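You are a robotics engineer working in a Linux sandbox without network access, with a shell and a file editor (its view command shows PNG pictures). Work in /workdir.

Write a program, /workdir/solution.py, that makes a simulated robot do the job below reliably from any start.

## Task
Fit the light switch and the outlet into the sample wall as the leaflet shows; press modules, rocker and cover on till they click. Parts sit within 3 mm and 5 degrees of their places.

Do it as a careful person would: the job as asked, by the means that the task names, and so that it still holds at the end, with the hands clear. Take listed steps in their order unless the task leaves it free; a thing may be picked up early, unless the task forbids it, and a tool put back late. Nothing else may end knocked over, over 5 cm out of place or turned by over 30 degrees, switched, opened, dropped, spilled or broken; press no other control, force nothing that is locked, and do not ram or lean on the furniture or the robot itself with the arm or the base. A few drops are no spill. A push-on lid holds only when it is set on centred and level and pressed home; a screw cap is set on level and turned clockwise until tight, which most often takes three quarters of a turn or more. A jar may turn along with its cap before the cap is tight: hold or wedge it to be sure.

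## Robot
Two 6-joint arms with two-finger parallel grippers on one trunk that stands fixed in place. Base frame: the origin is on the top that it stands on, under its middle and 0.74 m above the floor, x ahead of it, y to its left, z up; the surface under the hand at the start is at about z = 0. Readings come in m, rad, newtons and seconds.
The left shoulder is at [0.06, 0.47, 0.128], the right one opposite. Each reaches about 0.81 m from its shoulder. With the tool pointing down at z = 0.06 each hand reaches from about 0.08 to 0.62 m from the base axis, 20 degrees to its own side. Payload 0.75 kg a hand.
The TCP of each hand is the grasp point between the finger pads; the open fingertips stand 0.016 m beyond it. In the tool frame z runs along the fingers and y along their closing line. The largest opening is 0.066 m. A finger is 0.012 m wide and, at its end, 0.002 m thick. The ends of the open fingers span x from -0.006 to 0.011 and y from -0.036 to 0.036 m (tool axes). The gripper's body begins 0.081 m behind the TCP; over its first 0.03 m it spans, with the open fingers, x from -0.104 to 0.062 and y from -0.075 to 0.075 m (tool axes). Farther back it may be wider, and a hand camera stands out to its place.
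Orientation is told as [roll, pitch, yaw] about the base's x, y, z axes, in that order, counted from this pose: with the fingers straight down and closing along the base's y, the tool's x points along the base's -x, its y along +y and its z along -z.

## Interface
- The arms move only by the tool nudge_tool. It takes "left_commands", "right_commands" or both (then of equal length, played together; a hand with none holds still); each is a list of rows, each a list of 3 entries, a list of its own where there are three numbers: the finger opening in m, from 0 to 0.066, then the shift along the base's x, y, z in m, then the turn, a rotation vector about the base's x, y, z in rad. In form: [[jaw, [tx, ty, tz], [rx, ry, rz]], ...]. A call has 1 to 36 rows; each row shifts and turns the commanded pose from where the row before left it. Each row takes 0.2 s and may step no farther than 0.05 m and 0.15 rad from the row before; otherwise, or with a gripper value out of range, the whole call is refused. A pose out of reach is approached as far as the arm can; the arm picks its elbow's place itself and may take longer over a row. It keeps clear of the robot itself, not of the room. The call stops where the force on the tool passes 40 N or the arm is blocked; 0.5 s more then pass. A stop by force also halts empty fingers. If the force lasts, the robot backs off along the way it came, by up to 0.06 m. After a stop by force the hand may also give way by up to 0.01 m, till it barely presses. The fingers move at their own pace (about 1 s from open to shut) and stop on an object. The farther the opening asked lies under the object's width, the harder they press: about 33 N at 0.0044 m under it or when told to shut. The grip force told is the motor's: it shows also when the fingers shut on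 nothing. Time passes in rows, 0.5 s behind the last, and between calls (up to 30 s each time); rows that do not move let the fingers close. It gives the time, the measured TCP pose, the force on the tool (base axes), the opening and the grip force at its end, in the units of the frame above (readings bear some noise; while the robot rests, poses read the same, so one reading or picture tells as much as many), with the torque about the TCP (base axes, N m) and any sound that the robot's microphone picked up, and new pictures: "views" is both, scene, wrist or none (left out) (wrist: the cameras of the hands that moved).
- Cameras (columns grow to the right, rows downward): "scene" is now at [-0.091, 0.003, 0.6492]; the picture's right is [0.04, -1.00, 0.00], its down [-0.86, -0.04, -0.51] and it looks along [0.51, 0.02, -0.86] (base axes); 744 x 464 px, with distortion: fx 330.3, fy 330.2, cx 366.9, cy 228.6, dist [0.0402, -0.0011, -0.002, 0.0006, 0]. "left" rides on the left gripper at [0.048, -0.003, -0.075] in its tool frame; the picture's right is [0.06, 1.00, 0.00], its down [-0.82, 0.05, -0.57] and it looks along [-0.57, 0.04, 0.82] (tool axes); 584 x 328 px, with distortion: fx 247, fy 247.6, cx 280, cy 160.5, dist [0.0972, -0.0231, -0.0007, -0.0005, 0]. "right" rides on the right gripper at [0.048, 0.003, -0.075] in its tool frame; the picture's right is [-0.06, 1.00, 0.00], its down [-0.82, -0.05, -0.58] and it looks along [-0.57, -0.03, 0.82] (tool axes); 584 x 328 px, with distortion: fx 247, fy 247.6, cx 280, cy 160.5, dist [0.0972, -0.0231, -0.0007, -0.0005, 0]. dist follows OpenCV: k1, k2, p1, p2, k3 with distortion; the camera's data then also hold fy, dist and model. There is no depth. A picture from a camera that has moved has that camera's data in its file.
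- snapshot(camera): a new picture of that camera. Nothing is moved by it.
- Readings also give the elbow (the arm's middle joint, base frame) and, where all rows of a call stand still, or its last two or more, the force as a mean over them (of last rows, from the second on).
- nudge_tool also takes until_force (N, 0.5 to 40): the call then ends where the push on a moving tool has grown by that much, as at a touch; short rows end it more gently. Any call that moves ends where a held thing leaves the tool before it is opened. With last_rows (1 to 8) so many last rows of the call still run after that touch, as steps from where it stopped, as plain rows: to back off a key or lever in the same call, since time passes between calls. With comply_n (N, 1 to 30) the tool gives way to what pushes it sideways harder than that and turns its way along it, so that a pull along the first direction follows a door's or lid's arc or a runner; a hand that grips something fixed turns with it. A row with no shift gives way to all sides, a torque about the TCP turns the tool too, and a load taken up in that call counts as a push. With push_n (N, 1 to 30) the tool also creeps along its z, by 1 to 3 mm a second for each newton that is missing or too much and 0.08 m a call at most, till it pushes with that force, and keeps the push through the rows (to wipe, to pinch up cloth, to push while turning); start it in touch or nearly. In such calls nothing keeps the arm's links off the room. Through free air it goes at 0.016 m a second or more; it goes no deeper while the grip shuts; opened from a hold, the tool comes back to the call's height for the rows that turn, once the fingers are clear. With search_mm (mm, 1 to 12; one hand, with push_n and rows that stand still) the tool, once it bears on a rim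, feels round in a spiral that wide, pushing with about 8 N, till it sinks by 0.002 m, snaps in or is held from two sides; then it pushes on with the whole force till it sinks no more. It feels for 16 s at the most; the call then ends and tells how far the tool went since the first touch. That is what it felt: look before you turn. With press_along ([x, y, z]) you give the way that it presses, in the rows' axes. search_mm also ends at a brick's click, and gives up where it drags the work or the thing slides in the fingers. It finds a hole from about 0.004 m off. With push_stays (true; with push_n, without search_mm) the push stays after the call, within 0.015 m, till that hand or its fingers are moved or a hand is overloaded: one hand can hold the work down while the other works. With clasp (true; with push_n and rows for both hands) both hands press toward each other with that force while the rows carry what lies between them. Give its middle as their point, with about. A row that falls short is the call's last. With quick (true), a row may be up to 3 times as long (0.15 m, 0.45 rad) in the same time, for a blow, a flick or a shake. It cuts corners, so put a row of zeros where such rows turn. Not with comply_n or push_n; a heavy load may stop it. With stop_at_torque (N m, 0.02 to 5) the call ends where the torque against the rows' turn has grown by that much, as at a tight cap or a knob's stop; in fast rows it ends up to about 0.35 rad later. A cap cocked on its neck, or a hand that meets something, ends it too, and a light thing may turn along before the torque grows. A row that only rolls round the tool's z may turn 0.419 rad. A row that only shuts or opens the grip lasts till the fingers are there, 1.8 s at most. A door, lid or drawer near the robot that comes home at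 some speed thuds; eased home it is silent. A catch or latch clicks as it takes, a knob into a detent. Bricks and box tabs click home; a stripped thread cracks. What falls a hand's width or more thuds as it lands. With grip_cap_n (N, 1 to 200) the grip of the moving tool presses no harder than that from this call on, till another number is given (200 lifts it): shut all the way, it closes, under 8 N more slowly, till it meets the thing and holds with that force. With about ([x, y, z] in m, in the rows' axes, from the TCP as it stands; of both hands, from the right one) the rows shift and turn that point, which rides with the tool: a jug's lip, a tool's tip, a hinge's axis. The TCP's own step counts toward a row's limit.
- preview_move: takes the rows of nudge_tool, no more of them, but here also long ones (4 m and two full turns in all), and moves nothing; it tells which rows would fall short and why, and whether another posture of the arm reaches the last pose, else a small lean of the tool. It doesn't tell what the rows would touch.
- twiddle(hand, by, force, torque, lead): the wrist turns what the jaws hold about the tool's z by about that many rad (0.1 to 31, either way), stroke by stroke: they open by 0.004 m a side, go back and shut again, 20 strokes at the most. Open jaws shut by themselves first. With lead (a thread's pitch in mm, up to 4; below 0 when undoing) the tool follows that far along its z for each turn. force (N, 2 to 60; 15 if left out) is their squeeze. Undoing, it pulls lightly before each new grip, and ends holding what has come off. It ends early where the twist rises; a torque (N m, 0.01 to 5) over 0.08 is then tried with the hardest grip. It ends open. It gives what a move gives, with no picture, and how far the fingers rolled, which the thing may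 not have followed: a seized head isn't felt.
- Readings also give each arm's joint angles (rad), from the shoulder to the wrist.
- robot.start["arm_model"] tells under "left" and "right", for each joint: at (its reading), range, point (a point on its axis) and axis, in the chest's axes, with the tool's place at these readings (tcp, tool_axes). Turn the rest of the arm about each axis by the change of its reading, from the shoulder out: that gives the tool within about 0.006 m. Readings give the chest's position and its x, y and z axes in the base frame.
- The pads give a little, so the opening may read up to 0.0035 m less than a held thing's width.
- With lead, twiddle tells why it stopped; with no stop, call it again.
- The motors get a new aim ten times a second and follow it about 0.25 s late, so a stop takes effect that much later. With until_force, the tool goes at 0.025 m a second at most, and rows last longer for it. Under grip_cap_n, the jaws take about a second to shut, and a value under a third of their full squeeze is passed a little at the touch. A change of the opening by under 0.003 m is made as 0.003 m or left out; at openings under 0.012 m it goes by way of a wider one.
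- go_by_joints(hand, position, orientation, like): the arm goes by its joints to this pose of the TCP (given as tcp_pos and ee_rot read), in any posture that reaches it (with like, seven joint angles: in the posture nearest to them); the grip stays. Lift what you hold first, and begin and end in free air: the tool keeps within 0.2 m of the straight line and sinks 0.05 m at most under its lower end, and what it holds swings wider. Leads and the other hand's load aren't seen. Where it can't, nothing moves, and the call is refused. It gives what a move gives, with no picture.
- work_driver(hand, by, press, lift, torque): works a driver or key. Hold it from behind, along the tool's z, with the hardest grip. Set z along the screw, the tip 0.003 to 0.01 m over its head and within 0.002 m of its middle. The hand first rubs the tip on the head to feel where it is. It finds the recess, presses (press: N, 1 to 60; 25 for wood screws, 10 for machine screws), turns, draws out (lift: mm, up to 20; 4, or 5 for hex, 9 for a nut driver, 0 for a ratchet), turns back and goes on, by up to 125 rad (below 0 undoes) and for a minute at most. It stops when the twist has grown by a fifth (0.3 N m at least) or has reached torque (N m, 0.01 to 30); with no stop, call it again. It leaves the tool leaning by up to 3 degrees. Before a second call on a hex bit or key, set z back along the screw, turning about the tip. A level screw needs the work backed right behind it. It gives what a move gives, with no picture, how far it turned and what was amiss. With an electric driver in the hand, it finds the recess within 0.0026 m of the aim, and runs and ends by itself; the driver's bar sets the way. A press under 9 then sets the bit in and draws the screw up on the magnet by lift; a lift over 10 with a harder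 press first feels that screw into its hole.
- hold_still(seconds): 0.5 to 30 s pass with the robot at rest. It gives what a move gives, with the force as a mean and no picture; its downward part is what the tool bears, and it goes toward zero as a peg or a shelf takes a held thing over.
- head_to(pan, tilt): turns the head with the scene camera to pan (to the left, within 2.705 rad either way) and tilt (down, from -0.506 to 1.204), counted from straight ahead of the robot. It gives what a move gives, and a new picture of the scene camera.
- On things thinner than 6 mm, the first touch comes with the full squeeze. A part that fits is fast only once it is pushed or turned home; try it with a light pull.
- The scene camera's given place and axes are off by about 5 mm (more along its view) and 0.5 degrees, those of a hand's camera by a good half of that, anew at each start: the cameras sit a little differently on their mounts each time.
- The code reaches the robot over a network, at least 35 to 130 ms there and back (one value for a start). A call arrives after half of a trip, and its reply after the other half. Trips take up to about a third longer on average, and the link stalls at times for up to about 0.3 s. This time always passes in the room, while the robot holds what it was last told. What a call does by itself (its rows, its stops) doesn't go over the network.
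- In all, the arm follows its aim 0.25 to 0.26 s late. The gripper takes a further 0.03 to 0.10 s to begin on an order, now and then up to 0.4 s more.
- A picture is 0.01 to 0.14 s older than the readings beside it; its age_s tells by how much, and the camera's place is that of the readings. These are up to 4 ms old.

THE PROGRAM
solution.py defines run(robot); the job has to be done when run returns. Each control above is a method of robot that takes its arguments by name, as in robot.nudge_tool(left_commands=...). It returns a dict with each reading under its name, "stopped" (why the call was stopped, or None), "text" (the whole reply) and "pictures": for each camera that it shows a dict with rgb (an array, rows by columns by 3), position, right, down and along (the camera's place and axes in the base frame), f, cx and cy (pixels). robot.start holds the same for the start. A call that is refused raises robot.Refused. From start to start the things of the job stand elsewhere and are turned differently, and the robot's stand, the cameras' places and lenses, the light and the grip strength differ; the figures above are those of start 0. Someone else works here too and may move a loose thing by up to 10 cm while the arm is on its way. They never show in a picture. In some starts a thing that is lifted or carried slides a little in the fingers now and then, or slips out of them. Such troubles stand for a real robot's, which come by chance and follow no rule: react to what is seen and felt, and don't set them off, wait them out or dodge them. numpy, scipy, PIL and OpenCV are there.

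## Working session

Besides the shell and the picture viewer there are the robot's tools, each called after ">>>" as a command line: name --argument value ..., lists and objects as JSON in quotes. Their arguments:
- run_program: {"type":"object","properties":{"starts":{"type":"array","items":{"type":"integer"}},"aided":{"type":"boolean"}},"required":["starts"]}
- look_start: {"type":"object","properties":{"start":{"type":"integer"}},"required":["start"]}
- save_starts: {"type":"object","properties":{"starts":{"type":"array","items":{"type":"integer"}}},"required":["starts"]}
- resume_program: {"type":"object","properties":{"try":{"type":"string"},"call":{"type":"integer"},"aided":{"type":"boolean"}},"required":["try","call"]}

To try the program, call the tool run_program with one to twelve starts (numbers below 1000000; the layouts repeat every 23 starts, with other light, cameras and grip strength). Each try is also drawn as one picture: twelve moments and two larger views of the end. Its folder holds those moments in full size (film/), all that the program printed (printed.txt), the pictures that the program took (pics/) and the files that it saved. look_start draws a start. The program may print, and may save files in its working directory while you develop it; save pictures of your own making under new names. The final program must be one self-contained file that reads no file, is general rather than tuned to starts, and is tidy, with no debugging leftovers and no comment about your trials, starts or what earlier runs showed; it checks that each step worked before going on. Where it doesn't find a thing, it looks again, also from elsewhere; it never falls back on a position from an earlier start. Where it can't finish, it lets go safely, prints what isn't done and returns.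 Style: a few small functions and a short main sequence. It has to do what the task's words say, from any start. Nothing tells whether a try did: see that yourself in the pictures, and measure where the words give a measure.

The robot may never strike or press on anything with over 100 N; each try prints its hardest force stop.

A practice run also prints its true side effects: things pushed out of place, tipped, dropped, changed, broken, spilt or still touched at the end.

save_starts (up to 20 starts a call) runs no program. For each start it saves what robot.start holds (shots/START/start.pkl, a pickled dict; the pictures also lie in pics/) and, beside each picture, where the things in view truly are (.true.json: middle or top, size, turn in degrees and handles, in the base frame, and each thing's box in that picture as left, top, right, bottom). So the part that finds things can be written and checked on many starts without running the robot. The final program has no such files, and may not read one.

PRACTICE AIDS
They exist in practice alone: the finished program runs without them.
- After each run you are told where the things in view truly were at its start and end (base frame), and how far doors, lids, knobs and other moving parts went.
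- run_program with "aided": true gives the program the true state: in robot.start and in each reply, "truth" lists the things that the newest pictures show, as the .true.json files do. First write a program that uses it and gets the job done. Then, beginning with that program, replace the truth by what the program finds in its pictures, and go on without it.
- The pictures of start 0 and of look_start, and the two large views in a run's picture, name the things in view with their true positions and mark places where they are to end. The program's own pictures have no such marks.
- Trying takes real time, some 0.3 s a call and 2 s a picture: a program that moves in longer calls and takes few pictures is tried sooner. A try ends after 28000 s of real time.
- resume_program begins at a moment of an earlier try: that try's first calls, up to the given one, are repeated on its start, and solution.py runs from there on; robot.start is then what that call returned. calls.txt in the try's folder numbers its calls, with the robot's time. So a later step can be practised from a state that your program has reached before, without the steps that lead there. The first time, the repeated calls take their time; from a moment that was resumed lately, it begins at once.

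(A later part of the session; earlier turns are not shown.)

```bash
cd /workdir && cat src/b_vision.py src/d_bench.py
```

```text
# ---------------------------------------------------------------- seeing

def tones(colours):
    """Brightness and blueness on a log scale, which shadows and colour casts only shift."""
    c = np.maximum(colours, 0) + 8
    return np.stack([np.log(c.mean(-1)), np.log(c[..., 2] / c[..., 0])], -1)


def hidden(points, eye, blocks, margin):
    """Which points have one of the blocks, grown by a margin, between them and the eye."""
    result = np.zeros(len(points), bool)
    ray = eye - points + 1e-9
    for low, high in blocks:
        a, b = (low - (margin, margin, 0) - points) / ray, (high + margin - points) / ray
        result |= np.maximum(a, b).min(1) > np.maximum(np.minimum(a, b).max(1), 0.004)
    return result


def camera_pose(picture):
    T = pose(picture["position"])
    axes = np.transpose([picture["right"], picture["down"], picture["along"]])
    T[:3, :3] = Rotation.from_matrix(axes).as_matrix()
    return T


class View:
    """A picture with its camera; `blind` marks pixels that must not be trusted."""

    def __init__(self, picture, camera=None):
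        self.pose = camera_pose(picture) if camera is None else camera
        self.image = cv2.GaussianBlur(picture["rgb"].astype(np.float32), (0, 0), 0.7)
        self.focus = np.array([picture["f"], picture.get("fy", picture["f"])])
        self.centre = np.array([picture["cx"], picture["cy"]])
        self.lens = picture.get("dist", np.zeros(5))
        self.size = np.array(self.image.shape[1::-1])
        self.blind = np.ones(self.image.shape[:2], np.uint8)
        self.blind[3:-3, 3:-3] = 0

    def pixels(self, T, points):
        """Pixels of points that are given in the frame T."""
        p = apply(inv(self.pose) @ T, points)
        x, y = (p[..., i] / np.maximum(p[..., 2], 1e-3) for i in (0, 1))
        k1, k2, p1, p2, k3 = self.lens
        r = np.minimum(x * x + y * y, 2.5)
        gain = 1 + r * (k1 + r * (k2 + r * k3))
        return self.centre + self.focus * np.stack([x * gain + 2 * p1 * x * y + p2 * (r + 2 * x * x),
                                                    y * gain + 2 * p2 * x * y + p1 * (r + 2 * y * y)], -1)

    def lookup(self, layer, pixels):
        index = np.clip(pixels + 0.5, 0, self.size - 1).astype(int)
        return layer[index[..., 1], index[..., 0]]

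    def colours(self, pixels):
        grid = pixels.astype(np.float32)
        return cv2.remap(self.image, grid[..., 0], grid[..., 1], cv2.INTER_CUBIC, borderMode=cv2.BORDER_REPLICATE)

    def ignore(self, T, corners, margin=4):
        """Distrust the pixels of the convex body with these corners."""
        hull = cv2.convexHull(np.clip(self.pixels(T, corners), -4000, 4000).astype(np.int32))
        cv2.fillPoly(self.blind, [hull], 1)
        cv2.polylines(self.blind, [hull], True, 1, 2 * margin)

    def outline(self, T, edges):
        """Pixels of edge points, with the directions along and out of the edge."""
        at = self.pixels(T, edges[:, :3])
        along = self.pixels(T, edges[:, :3] + 1e-4 * edges[:, 3:6]) - at
        along /= norm(along, axis=1, keepdims=True) + 1e-12
        return at, along, np.c_[-along[:, 1], along[:, 0]]

    def visible(self, T, edges, blocks=(), cover=None):
        """Which edge points should show; `cover` is a (thing, pose) that may hide them."""
        points, eye = edges[:, :3], (inv(T) @ self.pose)[:3, 3]
        slant = np.cross(eye - points, edges[:, 3:6])[:, 2] / (eye - points)[:, 2]
        seen = (edges[:, 6] <= slant) & (slant <= edges[:, 7]) & ~hidden(points, eye, blocks, -0.6 * MM)
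        if cover:
            into = inv(cover[1])
            seen &= ~hidden(apply(into @ T, points), (into @ self.pose)[:3, 3], cover[0].blocks, 1.5 * MM)
        return seen & (self.lookup(self.blind, self.pixels(T, points)) == 0)


def contrast_of(step, edges):
    """How well steps of tone agree with the contrast that each edge should have."""
    return np.where(edges[..., 8:].any(-1), (step * edges[..., 8:]).sum(-1), 0.8 * norm(step, axis=-1))


def match_edges(view, T, edges, reach):
    """For each edge point, the step of the right contrast within `reach` pixels of it."""
    at, along, out = view.outline(T, edges)
    offsets = np.arange(-reach - 2, reach + 2.01, 0.5)
    across = at[:, None] + out[:, None] * offsets[:, None]
    profile = np.mean([view.colours(across + k * along[:, None]) for k in (-1, 0, 1)], 0)
    slope = norm(profile[:, 4:-2] - profile[:, 2:-4], axis=2)
    before, here, after = slope[:, :-2], slope[:, 1:-1], slope[:, 2:]
    tone = tones(profile)
    contrast = contrast_of(tone[:, :-8] - tone[:, 8:], edges[:, None])
    offsets = offsets[4:-4]
    score = np.minimum(contrast, 0.6) * np.sqrt(here) * np.exp(-(offsets / reach) ** 2)
    score *= (here >= before) & (here > after) & (here > 2.5) & (contrast > 0.12)
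    best = np.arange(len(edges)), score.argmax(1)
    bend = np.minimum(before[best] - 2 * here[best] + after[best], -1e-6)
    offset = offsets[best[1]] + 0.25 * (before[best] - after[best]) / bend
    return at + out * offset[:, None], out, score[best] > 0


@dataclass
class Fit:
    pose: np.ndarray
    seen: np.ndarray        # edge points that should show
    found: np.ndarray       # those that do, within a pixel
    spread: np.ndarray      # uncertainty of the shift and the turn

    @property
    def share(self):
        return self.found.sum() / max(self.seen.sum(), 30)


def fit_edges(view, edges, guess, doubt, blocks=(), cover=None, reaches=(6, 4, 2.5, 2), pivot=0.0):
    """Refine a pose until the edges lie on the picture's; `doubt` is the guess's, in mm and degrees."""
    stiffness = np.diag(1 / (np.array(doubt) * np.repeat([MM, DEG], 3)) ** 2)
    centre, T = up(pivot), guess
    found, normal = np.zeros(len(edges), bool), stiffness

    def moved(change):
        return T @ centre @ pose(change[:3], turn=change[3:]) @ inv(centre)

    for reach in reaches:
        seen = view.visible(T, edges, blocks, cover)
        if not seen.any():
            break
        target, out, matched = match_edges(view, T, edges[seen], reach)
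        index, target, out = np.flatnonzero(seen)[matched], target[matched], out[matched]

        def miss(place):
            return ((view.pixels(place, edges[index, :3]) - target) * out).sum(1)

        for narrowing in (1, 1.5, 2, 2.5):
            error = miss(T)
            slopes = np.transpose([miss(moved(d)) - error for d in np.eye(6) * 1e-5]) / 1e-5
            scale = max(0.4 * reach / narrowing, 0.4)
            weight = (2 * scale * (1 + (error / scale) ** 2)) ** -2.0
            drift = difference(np.eye(4), inv(guess @ centre) @ T @ centre)
            normal = slopes.T @ (slopes * weight[:, None]) + stiffness
            T = moved(-np.linalg.solve(normal, slopes.T @ (weight * error) + stiffness @ drift))
        found[:] = False
        found[index] = abs(miss(T)) < 1
    return Fit(T, seen, found & seen, np.sqrt(np.diag(inv(normal))))


def search_edges(view, edges, guess, span, rise, turn=0, count=1):
    """The few distinct poses on a grid round the guess at which the edges have the most contrast."""
    edges = edges[::len(edges) // 120 + 1]
    tone = cv2.GaussianBlur(tones(view.image), (0, 0), 1.5)
    steps = [np.arange(-(reach // 2), reach // 2 + 1) * 2 * MM for reach in (span, span, rise)]
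    shifts = np.stack(np.meshgrid(*steps), -1).reshape(-1, 3)
    turned = [guess @ pose(yaw=yaw * 2 * DEG) for yaw in range(-(turn // 2), turn // 2 + 1)]
    scores = []
    for T in turned:
        out = 3.5 * view.outline(T, edges)[2]
        at = view.pixels(T, edges[:, :3] + shifts[:, None])
        contrast = contrast_of(view.lookup(tone, at - out) - view.lookup(tone, at + out), edges)
        scores.append((np.clip(contrast, -0.1, 0.5) * (view.lookup(view.blind, at) == 0)).sum(1))
    scores, best = np.array(scores), []
    for _ in range(count):
        k, i = np.unravel_index(scores.argmax(), scores.shape)
        best.append(turned[k] @ pose(shifts[i]))
        scores[:, norm(shifts - shifts[i], axis=1) < 3.5 * MM] = -np.inf
    return best


def track(view, thing, guess, doubt=(4, 4, 4, 2, 2, 3), span=0, rise=0, turn=6, cover=None, on_wood=True):
    """Fit a thing near its guessed pose; if that fails, search over `span` and `rise` mm and `turn` degrees."""
    edges = thing.edges(on_wood)

    def fit(start):
        return fit_edges(view, edges, start, doubt, thing.blocks, cover, pivot=thing.top * MM)

    fits = [fit(guess)]
    if span and fits[0].share < 0.9:
        shown = edges[view.visible(guess, edges, thing.blocks, cover)]
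        fits += map(fit, search_edges(view, shown, guess, span, rise, turn, count=4) if len(shown) else [])
    best = max(fits, key=lambda f: f.share)
    return max(best, fit(best.pose), key=lambda f: f.share) if best.share < 0.9 else best


CELL = 0.0025
TABLE = np.stack(np.meshgrid(np.arange(-0.12, 0.62, CELL), np.arange(-0.64, 0.64, CELL), [0.0]), -1)[:, :, 0]


def colour_maps(view, height):
    """Where each kind of colour lies on a level plane, judged against the table's wood."""
    at = view.pixels(up(height), TABLE)
    known = view.lookup(view.blind, at) == 0
    tone = tones(view.colours(np.clip(at, -1, view.size)))
    warm = known & (abs(tone[..., 1] + 0.72) < 0.27) & (tone[..., 0] > 4)
    bright, blue = np.moveaxis(tone - (np.median(tone[warm], 0) if warm.any() else 0), -1, 0)

    def above(value, limit, blur):
        return np.clip((value - limit) / blur + 0.5, 0, 1) * known

    neutral = above(blue, 0.22, 0.2)
    plain = neutral * above(-blue, -0.68, 0.15)
    return {"wood": above(-abs(blue), -0.22, 0.2), "red": above(-blue, 0.3, 0.2), "blue": above(blue, 0.66, 0.2),
            "neutral": neutral, "pale": plain * above(bright, 0.1, 0.25), "grey": plain * above(-bright, -0.25, 0.2),
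            "dark": above(-bright, 0.15, 0.25) * above(blue, 0.12, 0.2) * above(-blue, -0.72, 0.15)}


def spot(view, thing, base=0.0, allowed=True):
    """Best place for a thing's colour patches in a picture, as (score, pose)."""
    maps = colour_maps(view, base + 0.85 * thing.top * MM)
    reach = np.ceil((np.hypot(*thing.half) + 22) * MM / CELL)
    x, y = np.meshgrid(*[np.arange(-reach, reach + 1) * CELL / MM] * 2)
    yaws = np.arange(-135, -44, 3) if thing is WALL else np.arange(0, 180, 5) if thing is FRAME else np.arange(0, 90, 6)
    best = (0.0, None)
    for yaw in yaws * DEG:
        score = np.ones(TABLE.shape[:2]) * allowed
        for colour, area in thing.patches:
            inside = area(x * np.cos(yaw) + y * np.sin(yaw), y * np.cos(yaw) - x * np.sin(yaw))
            score *= cv2.filter2D(maps[colour].astype(np.float32), -1, inside / np.float32(inside.sum()),
                                  borderType=cv2.BORDER_CONSTANT)
        if score.max() > best[0]:
            best = (score.max(), up(base) @ pose(TABLE.reshape(-1, 3)[score.argmax()], yaw))
    return best


# ---------------------------------------------------------------- the table

REACH = 0.588           # greatest stretch at which an arm still works well
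TRAVEL = 0.11           # height of the empty fingertips on their way
CARRY = 0.09            # height of a part's foot on its way
QUARTER = np.pi / 2
PANS = (0.0, 0.6, -0.6)
LOOKOUTS = ((0.32, 0.08), (0.17, 0.15), (0.3, 0.3))     # of the left hand; the right one's are opposite


def gap(points, T, half):
    """Level distance of points from a box's footprint; below 0 inside it."""
    return (abs(apply(inv(T), points)[..., :2]) - np.array(half) * MM).max(-1)


def footprint(T, back, front, side):
    """Points that fill a level rectangle, given in mm about the pose T."""
    x, y = np.meshgrid(np.linspace(-back, front, 9), np.linspace(-side, side, 17))
    return apply(T, np.c_[x.ravel(), y.ravel(), 0 * x.ravel()] * MM)


class Bench:
    """The robot's hands, and what is known of the things on the table."""

    def __init__(self, robot):
        self.robot = robot
        self.hands = [Hand(robot, side) for side in ("left", "right")]
        self.wall = None        # pose of the wall's top
        self.loose = {}         # where the loose parts were last seen
        self.fitted = []
        self.clutter = None     # where the table is neither bare nor taken by a known thing

    def seat(self, part):
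        return self.wall @ pose(np.array(part.seat) * MM)

    def park(self, hand):
        rest = pose((0.3, 0.85 * hand.shoulder[1], 0.24))
        if norm(hand.miss(rest)[:3]) > 0.04:
            hand.move(levelled(hand.pose, max(hand.pose[2, 3], TRAVEL)), rest)

    def other(self, hand):
        return self.hands[1 - self.hands.index(hand)]

    def make_way(self, hand):
        self.park(self.other(hand))

    def survey(self, pan=0.0, tilt=1.1):
        """Look at the whole table with the arms out of the way."""
        for hand in self.hands:
            self.park(hand)
        view = View(self.robot.head_to(pan=pan, tilt=tilt)["pictures"]["scene"])
        if self.wall is None:
            score, guess = spot(view, WALL, WALL_HEIGHT)
            if score < 0.3:
                return
            self.wall = levelled(track(view, WALL, guess, (8, 8, 1, 0.3, 0.3, 3)).pose, WALL_HEIGHT)
        self.loose = {}
        self.spot_parts(view)
        self.clutter = (colour_maps(view, 0)["wood"] < 0.5) & (gap(TABLE, self.wall, WALL.half) > 0.05)
        for part, T in self.loose.items():
            self.clutter &= gap(TABLE, T, part.half) > 0.035

    def spot_parts(self, view):
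        """Note the missing parts that this picture shows on the table."""
        beside_wall = gap(TABLE, self.wall, WALL.half) > 0.015
        for part in PARTS:
            if part not in self.fitted and part not in self.loose:
                score, T = spot(view, part, allowed=beside_wall)
                note("spot", part.name, round(float(score), 2), T is not None and T[:2, 3] * 1e3) #D
                if score > 0.4:
                    self.loose[part] = T

    def seek(self, part):
        """Look for a part with the head, turned several ways, and then from above with each hand."""
        for pan in PANS:
            if part not in self.loose:
                self.survey(pan)
        for hand in self.hands:
            for x, y in LOOKOUTS:
                if part not in self.loose:
                    self.make_way(hand)
                    hand.move(pose((x, y * np.sign(hand.shoulder[1]), 0.2)), look=True)
                    self.spot_parts(hand.view)
        if part not in self.loose:
            raise Trouble(f"the {part.name} is not in sight")

    def clutter_at(self, points):
        cells = np.clip((points - TABLE[0, 0])[:, :2] / CELL, 0, np.array(TABLE.shape[1::-1]) - 1).astype(int)
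        return self.clutter[cells[:, 1], cells[:, 0]].mean()

    def clearance(self, T, opening, part):
        """Level gap between the fingers at pose T and the wall or the other parts."""
        gaps = []
        for thing, place in [(WALL, self.wall), *self.loose.items()]:
            depth = (place[2, 3] - T[2, 3]) / MM + thing.top
            if thing is not part and depth > -3:
                fingers = footprint(T, 5 + 0.2 * depth, 5 + 0.35 * depth, opening / MM / 2 + 2 + 0.45 * depth)
                gaps.append(gap(fingers, place, thing.half).min())
        return min(gaps, default=1.0)

    def grasp(self, hand, part, T):
        """The best of the hand's poses on a part that lies at T, and the opening for it."""
        options = []
        for quarter in range(4):
            width = part.grip_widths[quarter % 2] * MM
            grasp, opening = pose((0, 0, part.grip_z * MM), quarter * QUARTER), min(width + 0.014, OPEN)
            twist = abs(hand.twist(T @ grasp))
            if width and twist < 160 * DEG:
                tight = max(0.012 - self.clearance(T @ grasp, opening, part), 0)
                body = footprint(T @ grasp, 85, 115, 85)
                cost = 200 * tight + 10 * self.clutter_at(body) + 0.2 * twist + 0.25 * (quarter % 2)
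                options.append((cost, grasp, opening))
        return min(options, key=lambda option: option[0])[1:]

    def stretch(self, hand, part, T):
        """How far the arm must stretch to carry a part over the place T."""
        return hand.stretch((*T[:2, 3], CARRY + part.grip_z * MM))

    def relay_place(self, part):
        """A bare place on the table that both hands reach."""
        def cost(T):
            area = footprint(T, part.half[0] + 15, part.half[0] + 15, part.half[1] + 15)
            room = min(gap(area, place, thing.half).min()
                       for thing, place in [(WALL, self.wall), *self.loose.items()] if thing is not part)
            stretch = max(self.stretch(hand, part, T) for hand in self.hands)
            body = footprint(T, 110, 110, 110)
            return (100 * max(0.02 - room, 0) + 200 * max(stretch - REACH + 0.01, 0) + stretch
                    + 10 * self.clutter_at(area) + 5 * self.clutter_at(body))

        return min((pose((x, y, 0), yaw_of(self.wall)) for x in np.arange(0.12, 0.36, 0.01)
                    for y in np.arange(-0.12, 0.121, 0.01)), key=cost)
```

```bash
cd /workdir && cat src/e_steps.py dev/hook.py dev/build.sh dev/show.py dev/exp5.py dev/common.py; ls runs
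```

```text
# ---------------------------------------------------------------- picking

def see_loose(bench, hand, part, span, turns=(0,)):
    """Where the part lies on the table in the hand's newest picture, turned by one of the turns."""
    guess = bench.loose[part]
    fits = [track(hand.view, part, guess @ pose(yaw=turn), (6, 6, 5, 1.5, 1.5, 5), span, cover=(WALL, bench.wall))
            for turn in turns]
    count = sum(map(len, part.key))
    fit = max(fits, key=lambda f: f.share + key_share(f, count))
    note("  see", part.name, [(round(float(f.share), 2), round(float(key_share(f, count)), 2)) for f in fits], difference(guess, fit.pose) * U) #D
    if fit.share < 0.65 or tilt_of(fit.pose) > 7 * DEG:
        raise Trouble(f"the {part.name} is not where it was seen")
    if any(key_share(fit, count) - key_share(f, count) < 0.3 for f in fits if f is not fit):
        raise Trouble(f"the marks on the {part.name} are not clear")
    hand.correct(fit.pose, levelled(fit.pose, 0))
    bench.loose[part] = levelled(fit.pose, 0)
    return bench.loose[part]


def key_share(fit, count):
    return fit.found[-count:].sum() / max(fit.seen[-count:].sum(), 8)


def inspect(bench, hand, part):
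    """Take a close look at a loose part."""
    T = bench.loose[part]
    grasp = bench.grasp(hand, part, T)[0]
    above = levelled(T @ grasp @ pose((-0.01, 0, 0)), part.top * MM + 0.07)
    hand.opening = OPEN
    hand.move(levelled(hand.pose, max(hand.pose[2, 3], TRAVEL)), levelled(above, TRAVEL), above, look=True)
    see_loose(bench, hand, part, 26, (0, QUARTER) if part.key else (0,))


def see_held(hand, on_wood=False):
    """Where the part sits in the fingers in the newest picture; it may have slid."""
    fits = []
    for lean in (0, 8, -8):
        guess = hand.pose @ pose(turn=(0, lean * DEG, 0)) @ hand.held
        fits.append(track(hand.view, hand.part, guess, (1.5, 1.5, 2, 2, 2, 1.5), 4, 8, 2, on_wood=on_wood))
        if fits[-1].share > 0.7:
            break
    fit = max(fits, key=lambda f: f.share)
    note("  held", round(fit.share, 2), difference(hand.held, inv(hand.pose) @ fit.pose) * U, (inv(hand.pose) @ fit.pose)[:3, 3] * 1e3) #D
    if fit.share < 0.5:
        raise Trouble(f"the {hand.part.name} is not seen in the fingers")
    hand.held = inv(hand.pose) @ fit.pose


def pick(bench, hand, part):
    bench.make_way(hand)
    inspect(bench, hand, part)
    T = bench.loose[part]
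    grasp, hand.opening = bench.grasp(hand, part, T)
    over = up((part.top - part.grip_z + 9) * MM)
    hand.move(levelled(T @ grasp, hand.pose[2, 3]), over @ T @ grasp, look=True)
    T = see_loose(bench, hand, part, 10)
    hand.settle(over @ T @ grasp, 1 * MM, 4 * MM)
    hand.move(up(0.002) @ T @ grasp, step=0.005, look=True)
    T = see_loose(bench, hand, part, 4)
    hand.settle(T @ grasp, 1.5 * MM, 1.2 * MM)
    hand.grip(0)
    width = part.grip_widths[round(yaw_of(grasp) / QUARTER) % 2] * MM
    note("  width", hand.width, width) #D
    if abs(hand.width + 0.001 - width) > 0.003:
        raise Trouble(f"the fingers missed the {part.name}")
    offset = (inv(hand.pose) @ T)[:3, 3] * (1, 0, 1)
    hand.part, hand.held = part, pose(offset, -yaw_of(grasp))
    hand.move(up(0.02) @ hand.pose, step=0.01, look=True)
    see_held(hand, on_wood=True)


def let_go(hand):
    """Open the fingers a little and draw them straight up."""
    if hand.part:
        hand.grip(hand.width + (0.005 if hand.part is FRAME else 0.011))
    hand.part = None
    hand.move(up(0.015) @ hand.pose, step=0.008)


def nearest_turn(hand, T):
    """Of a place and the same turned by half, the one that is easier for the wrist."""
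    return min((T, T @ pose(yaw=np.pi)), key=lambda S: abs(hand.twist(S @ inv(hand.held))))


def put_down(bench, hand, place):
    part, place = hand.part, nearest_turn(hand, place)
    hand.carry(levelled(hand.cargo, CARRY), up(CARRY) @ place, up(0.015) @ place)
    hand.carry(up(-0.002) @ place, step=0.005)
    let_go(hand)
    bench.loose[part] = place


def fetch(bench, part):
    """Get the part into a hand that reaches its seat, by way of the other hand if need be."""
    def stretch(hand, *places):
        return max(bench.stretch(hand, part, T) for T in places)

    hand = min(bench.hands, key=lambda h: stretch(h, bench.loose[part], bench.seat(part)))
    relay = stretch(hand, bench.loose[part], bench.seat(part)) > REACH
    if relay:
        hand = min(bench.hands, key=lambda h: stretch(h, bench.loose[part]))
    note("fetch", part.name, hand.side, relay, round(stretch(hand, bench.loose[part]), 3), round(stretch(hand, bench.seat(part)), 3), hand.reply["clock"]) #D
    pick(bench, hand, part)
    if relay:
        put_down(bench, hand, bench.relay_place(part))
        hand = bench.other(hand)
        pick(bench, hand, part)
    return hand


# ---------------------------------------------------------------- fitting

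def see_wall(bench, hand, span=6, cover=None):
    """Learn from the newest picture where the hand truly is over the wall."""
    cover = (hand.part, hand.cargo) if hand.part else cover
    doubt = (8, 8, 6, 2.5, 2.5, 4) if span > 6 else (2, 2, 2, 0.7, 0.7, 1)
    fit = track(hand.view, wall_with(bench.fitted), bench.wall, doubt, span, cover=cover)
    note("  wall", round(fit.share, 2), fit.seen.sum(), difference(bench.wall, fit.pose) * U, fit.spread * U) #D
    if fit.share < 0.5:
        raise Trouble("the wall is not seen from the hand")
    hand.correct(fit.pose, bench.wall)
    hand.wall_error = hand.error


def meet_wall(bench, hand):
    """Look at the wall with the empty hand, so that it finds its way there with a part."""
    side = np.sign(hand.shoulder[1])
    bench.make_way(hand)
    hand.move(bench.wall @ pose((-0.1 * side, 0, 0.075), np.pi * (side < 0)), look=True)
    see_wall(bench, hand, span=26)


def height(hand, seat):
    return -hand.miss(seat)[2] / MM


def line_up(bench, hand, goal):
    """Bring the held part to the goal over the wall, going by the pictures."""
    for _ in range(4):
        hand.settle(goal, upright=2 * MM)
        hand.look()
        see_held(hand)
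        see_wall(bench, hand)
        note("    off", hand.miss(goal) * U) #D
        if norm(hand.miss(goal)[:2]) < 1.2 * MM and abs(height(hand, goal)) < 3:
            break
    hand.settle(goal, 0.4 * MM, 4 * MM)


def lower(hand, seat, floor):
    """Sink in small steps, keeping to the seat's axis, until `floor` mm over it or until held up."""
    stalls = 0
    while height(hand, seat) > floor and stalls < (2 if hand.load > 8 else 6):
        before = height(hand, seat)
        hand.trim(seat, sink=2 * MM)
        stalls = stalls + 1 if before - height(hand, seat) < 0.5 else 0
        note("    lower", hand.miss(seat) * U, hand.reply[hand.side + "_force"]) #D


def insert(bench, hand):
    """Set the held part into its opening; where it catches on the rim, try a little to the side."""
    part = hand.part
    seat = nearest_turn(hand, bench.seat(part))
    hand.carry(levelled(hand.cargo, CARRY))
    hand.error = hand.wall_error
    hand.carry(levelled(seat, CARRY), look=True)
    see_held(hand)
    see_wall(bench, hand, span=12)
    hand.carry(up((part.entry + 6) * MM) @ seat, step=0.006)
    for x, y in ((0, 0), (0, 0), (0, 1), (0, -1), (1, 0), (-1, 0)):
        aim = seat @ pose((x * 0.8 * MM, y * 0.8 * MM, 0))
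        line_up(bench, hand, up((part.entry + 4) * MM) @ aim)
        hand.clicked = False
        lower(hand, aim, part.entry - 4)
        if part.entry > 10 and height(hand, aim) < part.entry - 3:
            hand.carry(up(0.002 if part is not COVER else 0.008) @ seat, step=0.005)
            note("    down", hand.miss(seat) * U) #D
        if height(hand, aim) < part.entry - 3:
            lower(hand, seat, 0)
        if height(hand, aim) < min(part.entry - 3, 5.5):
            return seat
        note("CAUGHT", part.name, hand.miss(seat) * U) #D
        hand.ease()
        hand.carry(up((part.entry + 4) * MM) @ aim, step=0.006)
    raise Trouble(f"the {part.name} does not go into its opening")


def press_home(hand, limit=35):
    """Press ever harder until it clicks."""
    for force in range(10, limit + 1, 5):
        hand.press(force)
    hand.ease()


def check(bench, hand, part, seat):
    """From above, see how far off its seat the part is."""
    hand.opening = OPEN
    hand.move(levelled(hand.pose, WALL_HEIGHT + 0.05), look=True)
    see_wall(bench, hand, span=8, cover=(part, seat))
    fit = track(hand.view, replace(part, foot=()), seat, span=6, rise=6, on_wood=False)
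    note("  check", part.name, round(fit.share, 2), difference(seat, fit.pose) * U, fit.spread * U) #D
    return fit


def fit_part(bench, part):
    bench.seek(part)
    hand = fetch(bench, part)
    seat = insert(bench, hand)
    if part in (SWITCH, OUTLET):
        press_home(hand)
    else:
        hand.ease()
    let_go(hand)
    check(bench, hand, part, seat)
    if part is not FRAME and not hand.clicked:
        hand.opening = part.press_at[0] * MM
        top = levelled(pose(seat[:3, 3], yaw_of(hand.pose)), seat[2, 3] + part.press_at[1] * MM)
        hand.settle(up(0.009) @ top, 1 * MM, 2.5 * MM)
        lower(hand, top, -3)
        press_home(hand)
        let_go(hand)
        check(bench, hand, part, seat)
    bench.fitted.append(part)
    del bench.loose[part]
    note("FITTED", part.name, hand.clicked) #D


def clear_hands(bench):
    """Put down what is still held, and forget where the parts lay."""
    for hand in bench.hands:
        if hand.part and hand.width > 0.008:
            put_down(bench, hand, bench.relay_place(hand.part))
        elif hand.part:
            note("DROPPED", hand.part.name, hand.cargo[:3, 3] * 1e3) #D
            hand.part = None
            hand.opening = OPEN
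            hand.look() #D
            _VIEWS[hand.view.n] = hand.view.picture #D
        hand.grip(OPEN)
    bench.loose = {}


def run(robot):
    bench = Bench(robot)
    for hand in bench.hands:
        hand.calibrate()
    bench.survey()
    for hand in bench.hands:
        meet_wall(bench, hand)
    for part in PARTS:
        for attempt in range(4):
            try:
                fit_part(bench, part)
                break
            except Trouble as trouble:
                print("TROUBLE", trouble)
                clear_hands(bench)
        else:
            break
    for hand in bench.hands:
        bench.park(hand)
    print([p.name for p in bench.fitted])

# ---- development logging
import pickle as _pk, time as _t
np.set_printoptions(linewidth=200,suppress=True,precision=2)
U=np.repeat([1/MM,1/DEG],3)
_LOG=[]; _VIEWS={}; _track=track; _vinit=View.__init__; _N=[0]; _NOTES=[]; _print=print
def note(*a): _NOTES.append(f'[{_N[0]}] '+' '.join(str(x) for x in a))
def print(*a): note(*a); _print(*a)
def _init(self,picture,camera=None):
    _vinit(self,picture,camera); self.picture=picture; _N[0]+=1; self.n=_N[0]
View.__init__=_init
def track(view,thing,guess,doubt=(4,4,4,2,2,3),span=0,rise=0,turn=6,cover=None,on_wood=True):
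    f=_track(view,thing,guess,doubt,span,rise,turn,cover,on_wood)
    _VIEWS[view.n]=view.picture
    _LOG.append(dict(n=view.n,cam=view.pose.copy(),blind=np.packbits(view.blind),thing=thing.name,edges=thing.edges(on_wood),blocks=thing.blocks,guess=guess,pose=f.pose,seen=f.seen,found=f.found,spread=f.spread,doubt=doubt,span=span,on_wood=on_wood,cover=cover and (cover[0].name,cover[1])))
    return f
_run=run
def run(robot):
    _NOTES.clear(); _LOG.clear(); _VIEWS.clear(); _N[0]=0; t=_t.time(); c=_t.process_time()
    try: _run(robot)
    finally:
        note('real',round(_t.time()-t),'cpu',round(_t.process_time()-c))
        _pk.dump((_LOG,_VIEWS),open('log.pkl','wb')); open('notes.txt','w').write('\n'.join(_NOTES)+'\n')
#!/bin/bash
# build.sh [experiment]  -> solution.py with dev logging ; build.sh final -> clean
cd /workdir
if [ "$1" = final ]; then cat src/[a-z]_*.py | grep -v '#D$' > solution.py; else cat src/[a-z]_*.py $1 dev/hook.py > solution.py; fi
python3 -m py_compile solution.py
# show.py run [view numbers | a:b] -> dev/a.png
from common import *
L,V=load(sys.argv[1]); ns=sorted({e['n'] for e in L})
if len(sys.argv)==2:
    for n in ns: print(n,[(e['thing'][:6],round(float(e['found'].sum()/max(e['seen'].sum(),30)),2)) for e in L if e['n']==n])
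    sys.exit()
sel=[]
for a in sys.argv[2:]:
    if ':' in a: lo,hi=map(int,a.split(':')); sel+=[n for n in ns if lo<=n<=hi]
    else: sel.append(int(a))
ims=[]
for n in sel:
    es=[e for e in L if e['n']==n]; last={}
    for e in es:
        if e['thing'] not in last or e['found'].sum()>=last[e['thing']]['found'].sum()*0.9: last[e['thing']]=e
    v=view_of(es[-1],V); fits=[(e['edges'],v.pose@inv(e['cam'])@e['pose'],e['seen'],e['found']) for e in last.values()]
    sc=float(os.environ.get('SC',1.5))
    im=draw(v,V[n],[] if os.environ.get('RAW') else fits,sc,blind=not os.environ.get('RAW')); cv2.putText(im,str(n),(4,16),0,.6,(0,255,255),1); ims.append(im)
cv2.imwrite('dev/a.png',grid(ims,int(os.environ.get('COLS',2))))

def run(robot):
    bench=Bench(robot); out=[]
    hand=bench.hands[0]; bench.park(bench.hands[1])
    hand.move(pose((0.3,0.09,0.10),0.0)); hand.ease(); hand.send([],pause=3,slack=np.inf)
    b=hand.bearing(hand.reading[:3,3]); R=pose(yaw=-b)[:3,:3]
    p0=hand.reading.copy()
    def meas(): d=difference(p0,hand.reading); return R@d[:3]*1e3,d[5]*1e3
    for j in (3,4,0,5):
        for prof in ([-12,0],[-20,0],[-30,-10,0],[-20,-20,0]):
            if j in (0,5) and len(prof)>2: continue
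            rec=[]; e=np.eye(6)[j]*1e-3; c0=0
            for c in (0,0,0,0,2,2,-2,-2):
                base=hand.angles+hand.lead-c0*e
                hand.send([base+e*(c+p) for p in prof],slack=np.inf); c0=c
                m,y=meas(); rec.append(y if j==5 else m[0 if j==3 else 1])
            hand.send([hand.angles+hand.lead-c0*e],slack=np.inf)
            note('joint',j,prof,np.array(rec),m)
    for k in range(3):
        rec=[]
        for s in [1]*7+[-1]*7:
            e=np.eye(6)[1]*4e-3*s*-np.sign(hand.chain(hand.angles)[1][2,1])
            hand.send([hand.angles+hand.lead+e],slack=np.inf); rec.append(meas()[0])
        note('sink\n',np.array(rec).T)
import sys,pickle,glob,types,os,json
import numpy as np, cv2
_src=''.join(open(f).read() for f in sorted(glob.glob('/workdir/src/[a-z]_*.py')))
exec(compile(_src,'sol','exec'))
np.set_printoptions(linewidth=200,suppress=True,precision=2)
U=np.repeat([1/MM,1/DEG],3)
NAMES={t.name:t for t in (WALL,*PARTS)}
def load(run):
    d=glob.glob(f'/workdir/runs/{run}*')[0]
    return pickle.load(open(d+'/log.pkl','rb'))
def view_of(e,V):
    v=View(V[e['n']],e['cam'].copy()); v.blind=np.unpackbits(e['blind'])[:v.blind.size].reshape(v.blind.shape); return v
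def draw(v,pic,fits,sc=2,blind=True):
    im=cv2.resize(pic['rgb'].astype(np.uint8)[...,::-1],None,fx=sc,fy=sc,interpolation=cv2.INTER_CUBIC)
    if blind:
        c,_=cv2.findContours(cv2.resize(v.blind,None,fx=sc,fy=sc,interpolation=cv2.INTER_NEAREST),cv2.RETR_LIST,cv2.CHAIN_APPROX_SIMPLE); cv2.drawContours(im,c,-1,(255,128,0),1)
    for edges,T,seen,found in fits:
        uv=(v.pixels(T,edges[:,:3])+.5)*sc-.5
        for i,u in enumerate(uv):
            if i<len(seen) and seen[i]: cv2.circle(im,tuple(np.round(u*4).astype(int)),4,(0,255,0) if found[i] else (0,0,255),-1,cv2.LINE_AA,2)
    return im
def grid(ims,cols):
    H=max(i.shape[0] for i in ims);W=max(i.shape[1] for i in ims)
    ims=[np.pad(i,((0,H-i.shape[0]),(0,W-i.shape[1]),(0,0))) for i in ims]
    while len(ims)%cols: ims.append(ims[0]*0)
    return np.vstack([np.hstack(ims[j:j+cols]) for j in range(0,len(ims),cols)])
def rectify(v,T,z,half=45,res=0.1):
    g=np.arange(-half,half,res)*MM; X,Y=np.meshgrid(g,-g)
    return v.colours(v.pixels(T,np.stack([X,Y,X*0+z*MM],-1))).clip(0,255).astype(np.uint8)[...,::-1]
def bundle(model,d,views,Ts,blocks=(),rounds=3):
    from scipy.optimize import least_squares
    keys=list(d)
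    for it in range(rounds):
        E=model(d); fits=[fit_edges(v,E,T,(10,10,10,5,5,5),blocks) for v,T in zip(views,Ts)]; Ts=[f.pose for f in fits]; M=[]
        for v,f in zip(views,fits):
            q,n,ok=match_edges(v,f.pose,E[f.seen],4 if it==0 else 2.5); M.append((np.flatnonzero(f.seen)[ok],q[ok],n[ok]))
        mv=lambda T,x:T@pose(x[:3]*1e-3,turn=x[3:6]*1e-2)
        def res(x):
            E=model(dict(zip(keys,x)))
            return np.concatenate([((v.pixels(mv(T,x[len(keys)+6*k:]),E[i,:3])-q)*n).sum(1) for k,(v,T,(i,q,n)) in enumerate(zip(views,Ts,M))]+[(x[:len(keys)]-list(d.values()))*0.05])
        s=least_squares(res,np.r_[list(d.values()),np.zeros(6*len(views))],loss='cauchy',f_scale=0.3); d=dict(zip(keys,s.x))
        Ts=[mv(T,s.x[len(keys)+6*k:]) for k,T in enumerate(Ts)]
    print({k:round(float(v),2) for k,v in d.items()},np.median(abs(s.fun)),[round(f.share,2) for f in fits])
    return d,Ts,fits
def rect_n(half,z,contrast,shows=0,at=(0,0),corner=3.,n=12):
    (w,h),(x,y),c=half,at,corner
    return np.vstack([line((x+x0,y+y0,z),(x+x1,y+y1,z),contrast,shows,np.hypot(x1-x0,y1-y0)/(n+.01)) for x0,y0,x1,y1 in [(c-w,-h,w-c,-h),(w,c-h,w,h-c),(w-c,h,c-w,h),(-w,h-c,-w,c-h)]])
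002_start1
004_start0
005_start6
006_start8
007_start0
007_start8
008_start0
009_start8
010_start8
011_start0
011_start6
011_start8
012_start8
013_start0
013_start1
013_start8
014_start0
014_start1
014_start2
014_start3
014_start4
014_start5
015_start1
015_start5
016_start1
016_start5
017_start1
017_start5
```

```bash
cd /workdir && cat runs/017_start1/notes.txt; cat runs/017_start5/notes.txt; ls runs/014_start0 runs/014_start0/film; head -30 runs/014_start0/calls.txt
```

```text
[0] joint 3 [-12, 0] [-0.28 -0.36 -0.48 -0.78 -1.12 -1.46 -1.37 -1.8 ] [-1.8  0.2 -0.4]
[0] joint 3 [-20, 0] [-2.98 -2.71 -2.42 -2.17 -2.99 -2.34 -2.53 -1.8 ] [-1.8   1.19  0.69]
[0] joint 3 [-30, -10, 0] [-1.87 -2.25 -2.86 -2.16 -2.1  -1.96 -3.01 -2.92] [-2.92  0.55  2.1 ]
[0] joint 3 [-20, -20, 0] [-3.12 -1.91 -2.42 -2.19 -2.36 -1.94 -2.2  -1.13] [-1.13  0.42  2.69]
[0] joint 4 [-12, 0] [-0.44 -0.46 -0.5  -0.43 -0.54 -0.51 -0.36 -0.4 ] [-0.44 -0.4   2.69]
[0] joint 4 [-20, 0] [-0.41 -0.45 -0.42 -0.69 -0.63 -0.69 -0.68 -0.73] [-0.04 -0.73  3.18]
[0] joint 4 [-30, -10, 0] [-0.4  -0.6  -0.53  0.12 -0.26 -0.26 -0.19 -0.75] [ 0.58 -0.75  3.18]
[0] joint 4 [-20, -20, 0] [-0.48 -0.48 -0.1  -0.13 -0.24 -0.26 -0.4  -0.39] [-0.3  -0.39  2.57]
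[0] joint 0 [-12, 0] [0.96 0.93 1.27 1.3  0.98 0.65 1.86 2.41] [-3.06  2.41  3.3 ]
[0] joint 0 [-20, 0] [2.86 3.11 2.89 3.47 2.12 2.02 3.15 2.25] [-0.6   2.25  3.58]
[0] joint 5 [-12, 0] [ 1.04  1.04  1.03  1.04 -0.96 -0.96  0.03 -0.97] [-2.02  0.98  3.19]
[0] joint 5 [-20, 0] [-0.97 -2.97 -2.97  1.01  1.02  1.01  3.03 -4.97] [-2.07  0.54  3.39]
[0] sink
 [[-1.61 -2.4  -2.3  -1.89 -1.44 -3.55 -3.02 -3.29 -2.8  -3.58 -4.14 -3.35 -3.35 -4.72]
 [ 0.48  0.59  0.53  0.27  0.58  0.38  0.52  0.54  0.5   0.25  0.21  0.22  0.22  0.43]
 [ 3.39  3.2   3.1   2.1   0.7  -1.78 -3.68 -4.17 -3.88 -3.87 -3.75 -3.77 -3.67 -3.55]]
[0] sink
 [[-3.83 -3.21 -4.01 -3.48 -2.55 -3.56 -3.   -3.24 -3.01 -3.09 -2.78 -2.92 -3.39 -4.09]
 [ 0.41  0.41  0.37  0.42  0.46  0.32  0.24  0.27  0.24  0.3   0.22  0.19  0.21  0.3 ]
 [-3.17 -3.08 -2.96 -2.97 -2.98 -3.96 -4.37 -4.36 -4.37 -4.37 -4.17 -4.17 -3.96 -3.75]]
[0] sink
 [[-3.1  -1.75 -2.88 -2.56 -2.31 -2.39 -2.16 -3.31 -3.56 -4.22 -3.21 -3.84 -4.17 -2.66]
 [ 0.34  0.13  0.32  0.27  0.23  0.28  0.33  0.32  0.35  0.27  0.25  0.26  0.35  0.06]
 [-2.28 -1.99 -2.28 -2.38 -2.39 -2.49 -3.98 -3.97 -3.86 -3.85 -3.77 -3.66 -3.45 -1.98]]
[0] real 67 cpu 1
[0] joint 3 [-12, 0] [-1.01 -2.33 -2.24 -1.18 -1.65 -1.7  -2.08 -2.14] [-2.14  1.54 -3.02]
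[0] joint 3 [-20, 0] [-1.91 -2.2  -1.71 -1.45 -2.   -2.08 -2.14 -2.17] [-2.17  0.29 -3.09]
[0] joint 3 [-30, -10, 0] [-2.17 -1.84 -1.84 -1.76 -1.98 -1.93 -2.36 -2.1 ] [-2.1  0.4 -3. ]
[0] joint 3 [-20, -20, 0] [-1.66 -1.7  -1.86 -1.66 -1.75 -2.14 -2.36 -2.37] [-2.37  0.98 -3.22]
[0] joint 4 [-12, 0] [ 0.12 -0.    0.19  0.16  0.1  -0.55 -0.16 -0.35] [-1.07 -0.35 -3.11]
[0] joint 4 [-20, 0] [-0.17  0.34  0.38  0.28  0.2  -0.33 -0.19 -0.61] [-1.48 -0.61 -3.1 ]
[0] joint 4 [-30, -10, 0] [-0.42 -0.45 -0.67 -1.29 -1.23 -0.27 -0.94 -0.55] [-3.66 -0.55 -5.09]
[0] joint 4 [-20, -20, 0] [-0.39 -0.81 -1.15 -0.95 -0.61 -0.7  -0.66 -0.84] [-1.43 -0.84 -4.21]
[0] joint 0 [-12, 0] [0.44 0.66 0.59 0.83 0.75 0.7  1.09 1.87] [-3.62  1.87 -3.99]
[0] joint 0 [-20, 0] [2.42 2.65 1.88 2.56 1.66 2.25 4.03 4.18] [-4.18  4.18 -3.47]
[0] joint 5 [-12, 0] [ 4.97  1.99  0.96  0.96  0.96  0.96 -0.03 -0.04] [-3.71 -0.84 -3.17]
[0] joint 5 [-20, 0] [ 1.99  1.98 -0.06 -0.03 -0.01  4.99 -2.02 -4.03] [-3.6   0.34 -3.19]
[0] sink
 [[ -3.61  -3.44  -2.02  -3.26  -2.98  -3.5   -2.86  -3.51  -3.86  -4.35  -4.32  -3.2   -3.42  -4.33]
 [  0.09   0.14  -0.15  -0.63   0.29  -0.04  -0.21  -0.18  -0.34  -0.31  -0.45  -0.25  -0.23  -0.28]
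 [ -3.19  -3.19  -3.4   -5.58  -7.58  -9.46 -10.17 -10.56 -10.45 -10.44 -10.44 -10.36 -10.26 -10.15]]
[0] sink
 [[ -3.86  -2.97  -3.32  -3.74  -3.52  -3.55  -3.82  -4.29  -4.78  -4.77  -5.46  -4.68  -4.82  -3.79]
 [ -0.33  -0.13  -0.29  -0.39  -0.41  -0.27  -0.49  -0.46  -0.63  -0.63  -0.69  -0.45  -0.49  -0.57]
 [ -9.95  -9.87  -9.86 -10.06 -10.16 -11.06 -11.15 -11.24 -11.24 -11.24 -11.13 -11.04 -10.94  -9.07]]
[0] sink
 [[ -4.51  -4.24  -3.47  -3.62  -2.97  -3.68  -3.81  -4.67  -4.59  -4.42  -5.17  -3.69  -4.07  -4.3 ]
 [ -0.64  -0.66  -0.64  -0.66  -0.47  -1.01  -0.97  -0.07  -0.12  -0.23  -0.38  -0.06  -0.06   0.21]
 [ -8.85  -8.76  -8.77  -8.77  -8.98  -9.76 -10.55 -11.35 -11.35 -11.35 -10.44 -10.36 -10.16 -10.06]]
[0] real 74 cpu 1
runs/014_start0:
calls.txt
film
film.png
log.pkl
notes.txt
pics
printed.txt
solution.py

runs/014_start0/film:
00_0s.png
01_7s.png
02_23s.png
03_45s.png
04_56s.png
05_66s.png
06_77s.png
07_89s.png
08_100s.png
09_118s.png
10_131s.png
11_143s.png
1 3.4 s nudge_tool
2 5.5 s nudge_tool
3 6.6 s head_to
4 14.4 s nudge_tool
5 18.9 s nudge_tool
6 23.1 s nudge_tool
7 27.7 s nudge_tool
8 32.3 s nudge_tool
9 33.9 s nudge_tool
10 34.8 s nudge_tool
11 36.4 s nudge_tool
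12 37.4 s nudge_tool
13 38.8 s nudge_tool
14 40.5 s nudge_tool
15 42.0 s nudge_tool
16 45.3 s nudge_tool
17 47.4 s nudge_tool
18 48.2 s nudge_tool
19 49.2 s nudge_tool
20 50.0 s nudge_tool
21 50.9 s nudge_tool
22 51.7 s nudge_tool
23 52.5 s nudge_tool
24 53.4 s nudge_tool
25 54.2 s nudge_tool
26 55.1 s nudge_tool
27 55.9 s nudge_tool
28 56.8 s nudge_tool
29 57.6 s nudge_tool
30 58.5 s nudge_tool
```

```bash
cd /workdir && cat runs/014_start0/notes.txt | cut -c1-170 | sed -n 60,220p
```

```text
[18]   see outlet module 0.58 [ 2.81 -1.58  1.78 -1.45  2.33 -0.13]
[18] TROUBLE the outlet module is not where it was seen
[19] spot outlet module 0.95 [ 282.5 -145. ]
[19] spot frame 0.95 [260.  347.5]
[19] spot rocker 0.99 [ 235.  -342.5]
[19] spot cover 1.0 [ 120.  -187.5]
[19] fetch outlet module right False 0.444 0.575 130.2
[20]   see outlet module 0.6 [ 3.75 -1.5   1.17 -1.81  0.48 -0.58]
[20] TROUBLE the outlet module is not where it was seen
[20] ['switch module']
[20] real 102 cpu 14
```

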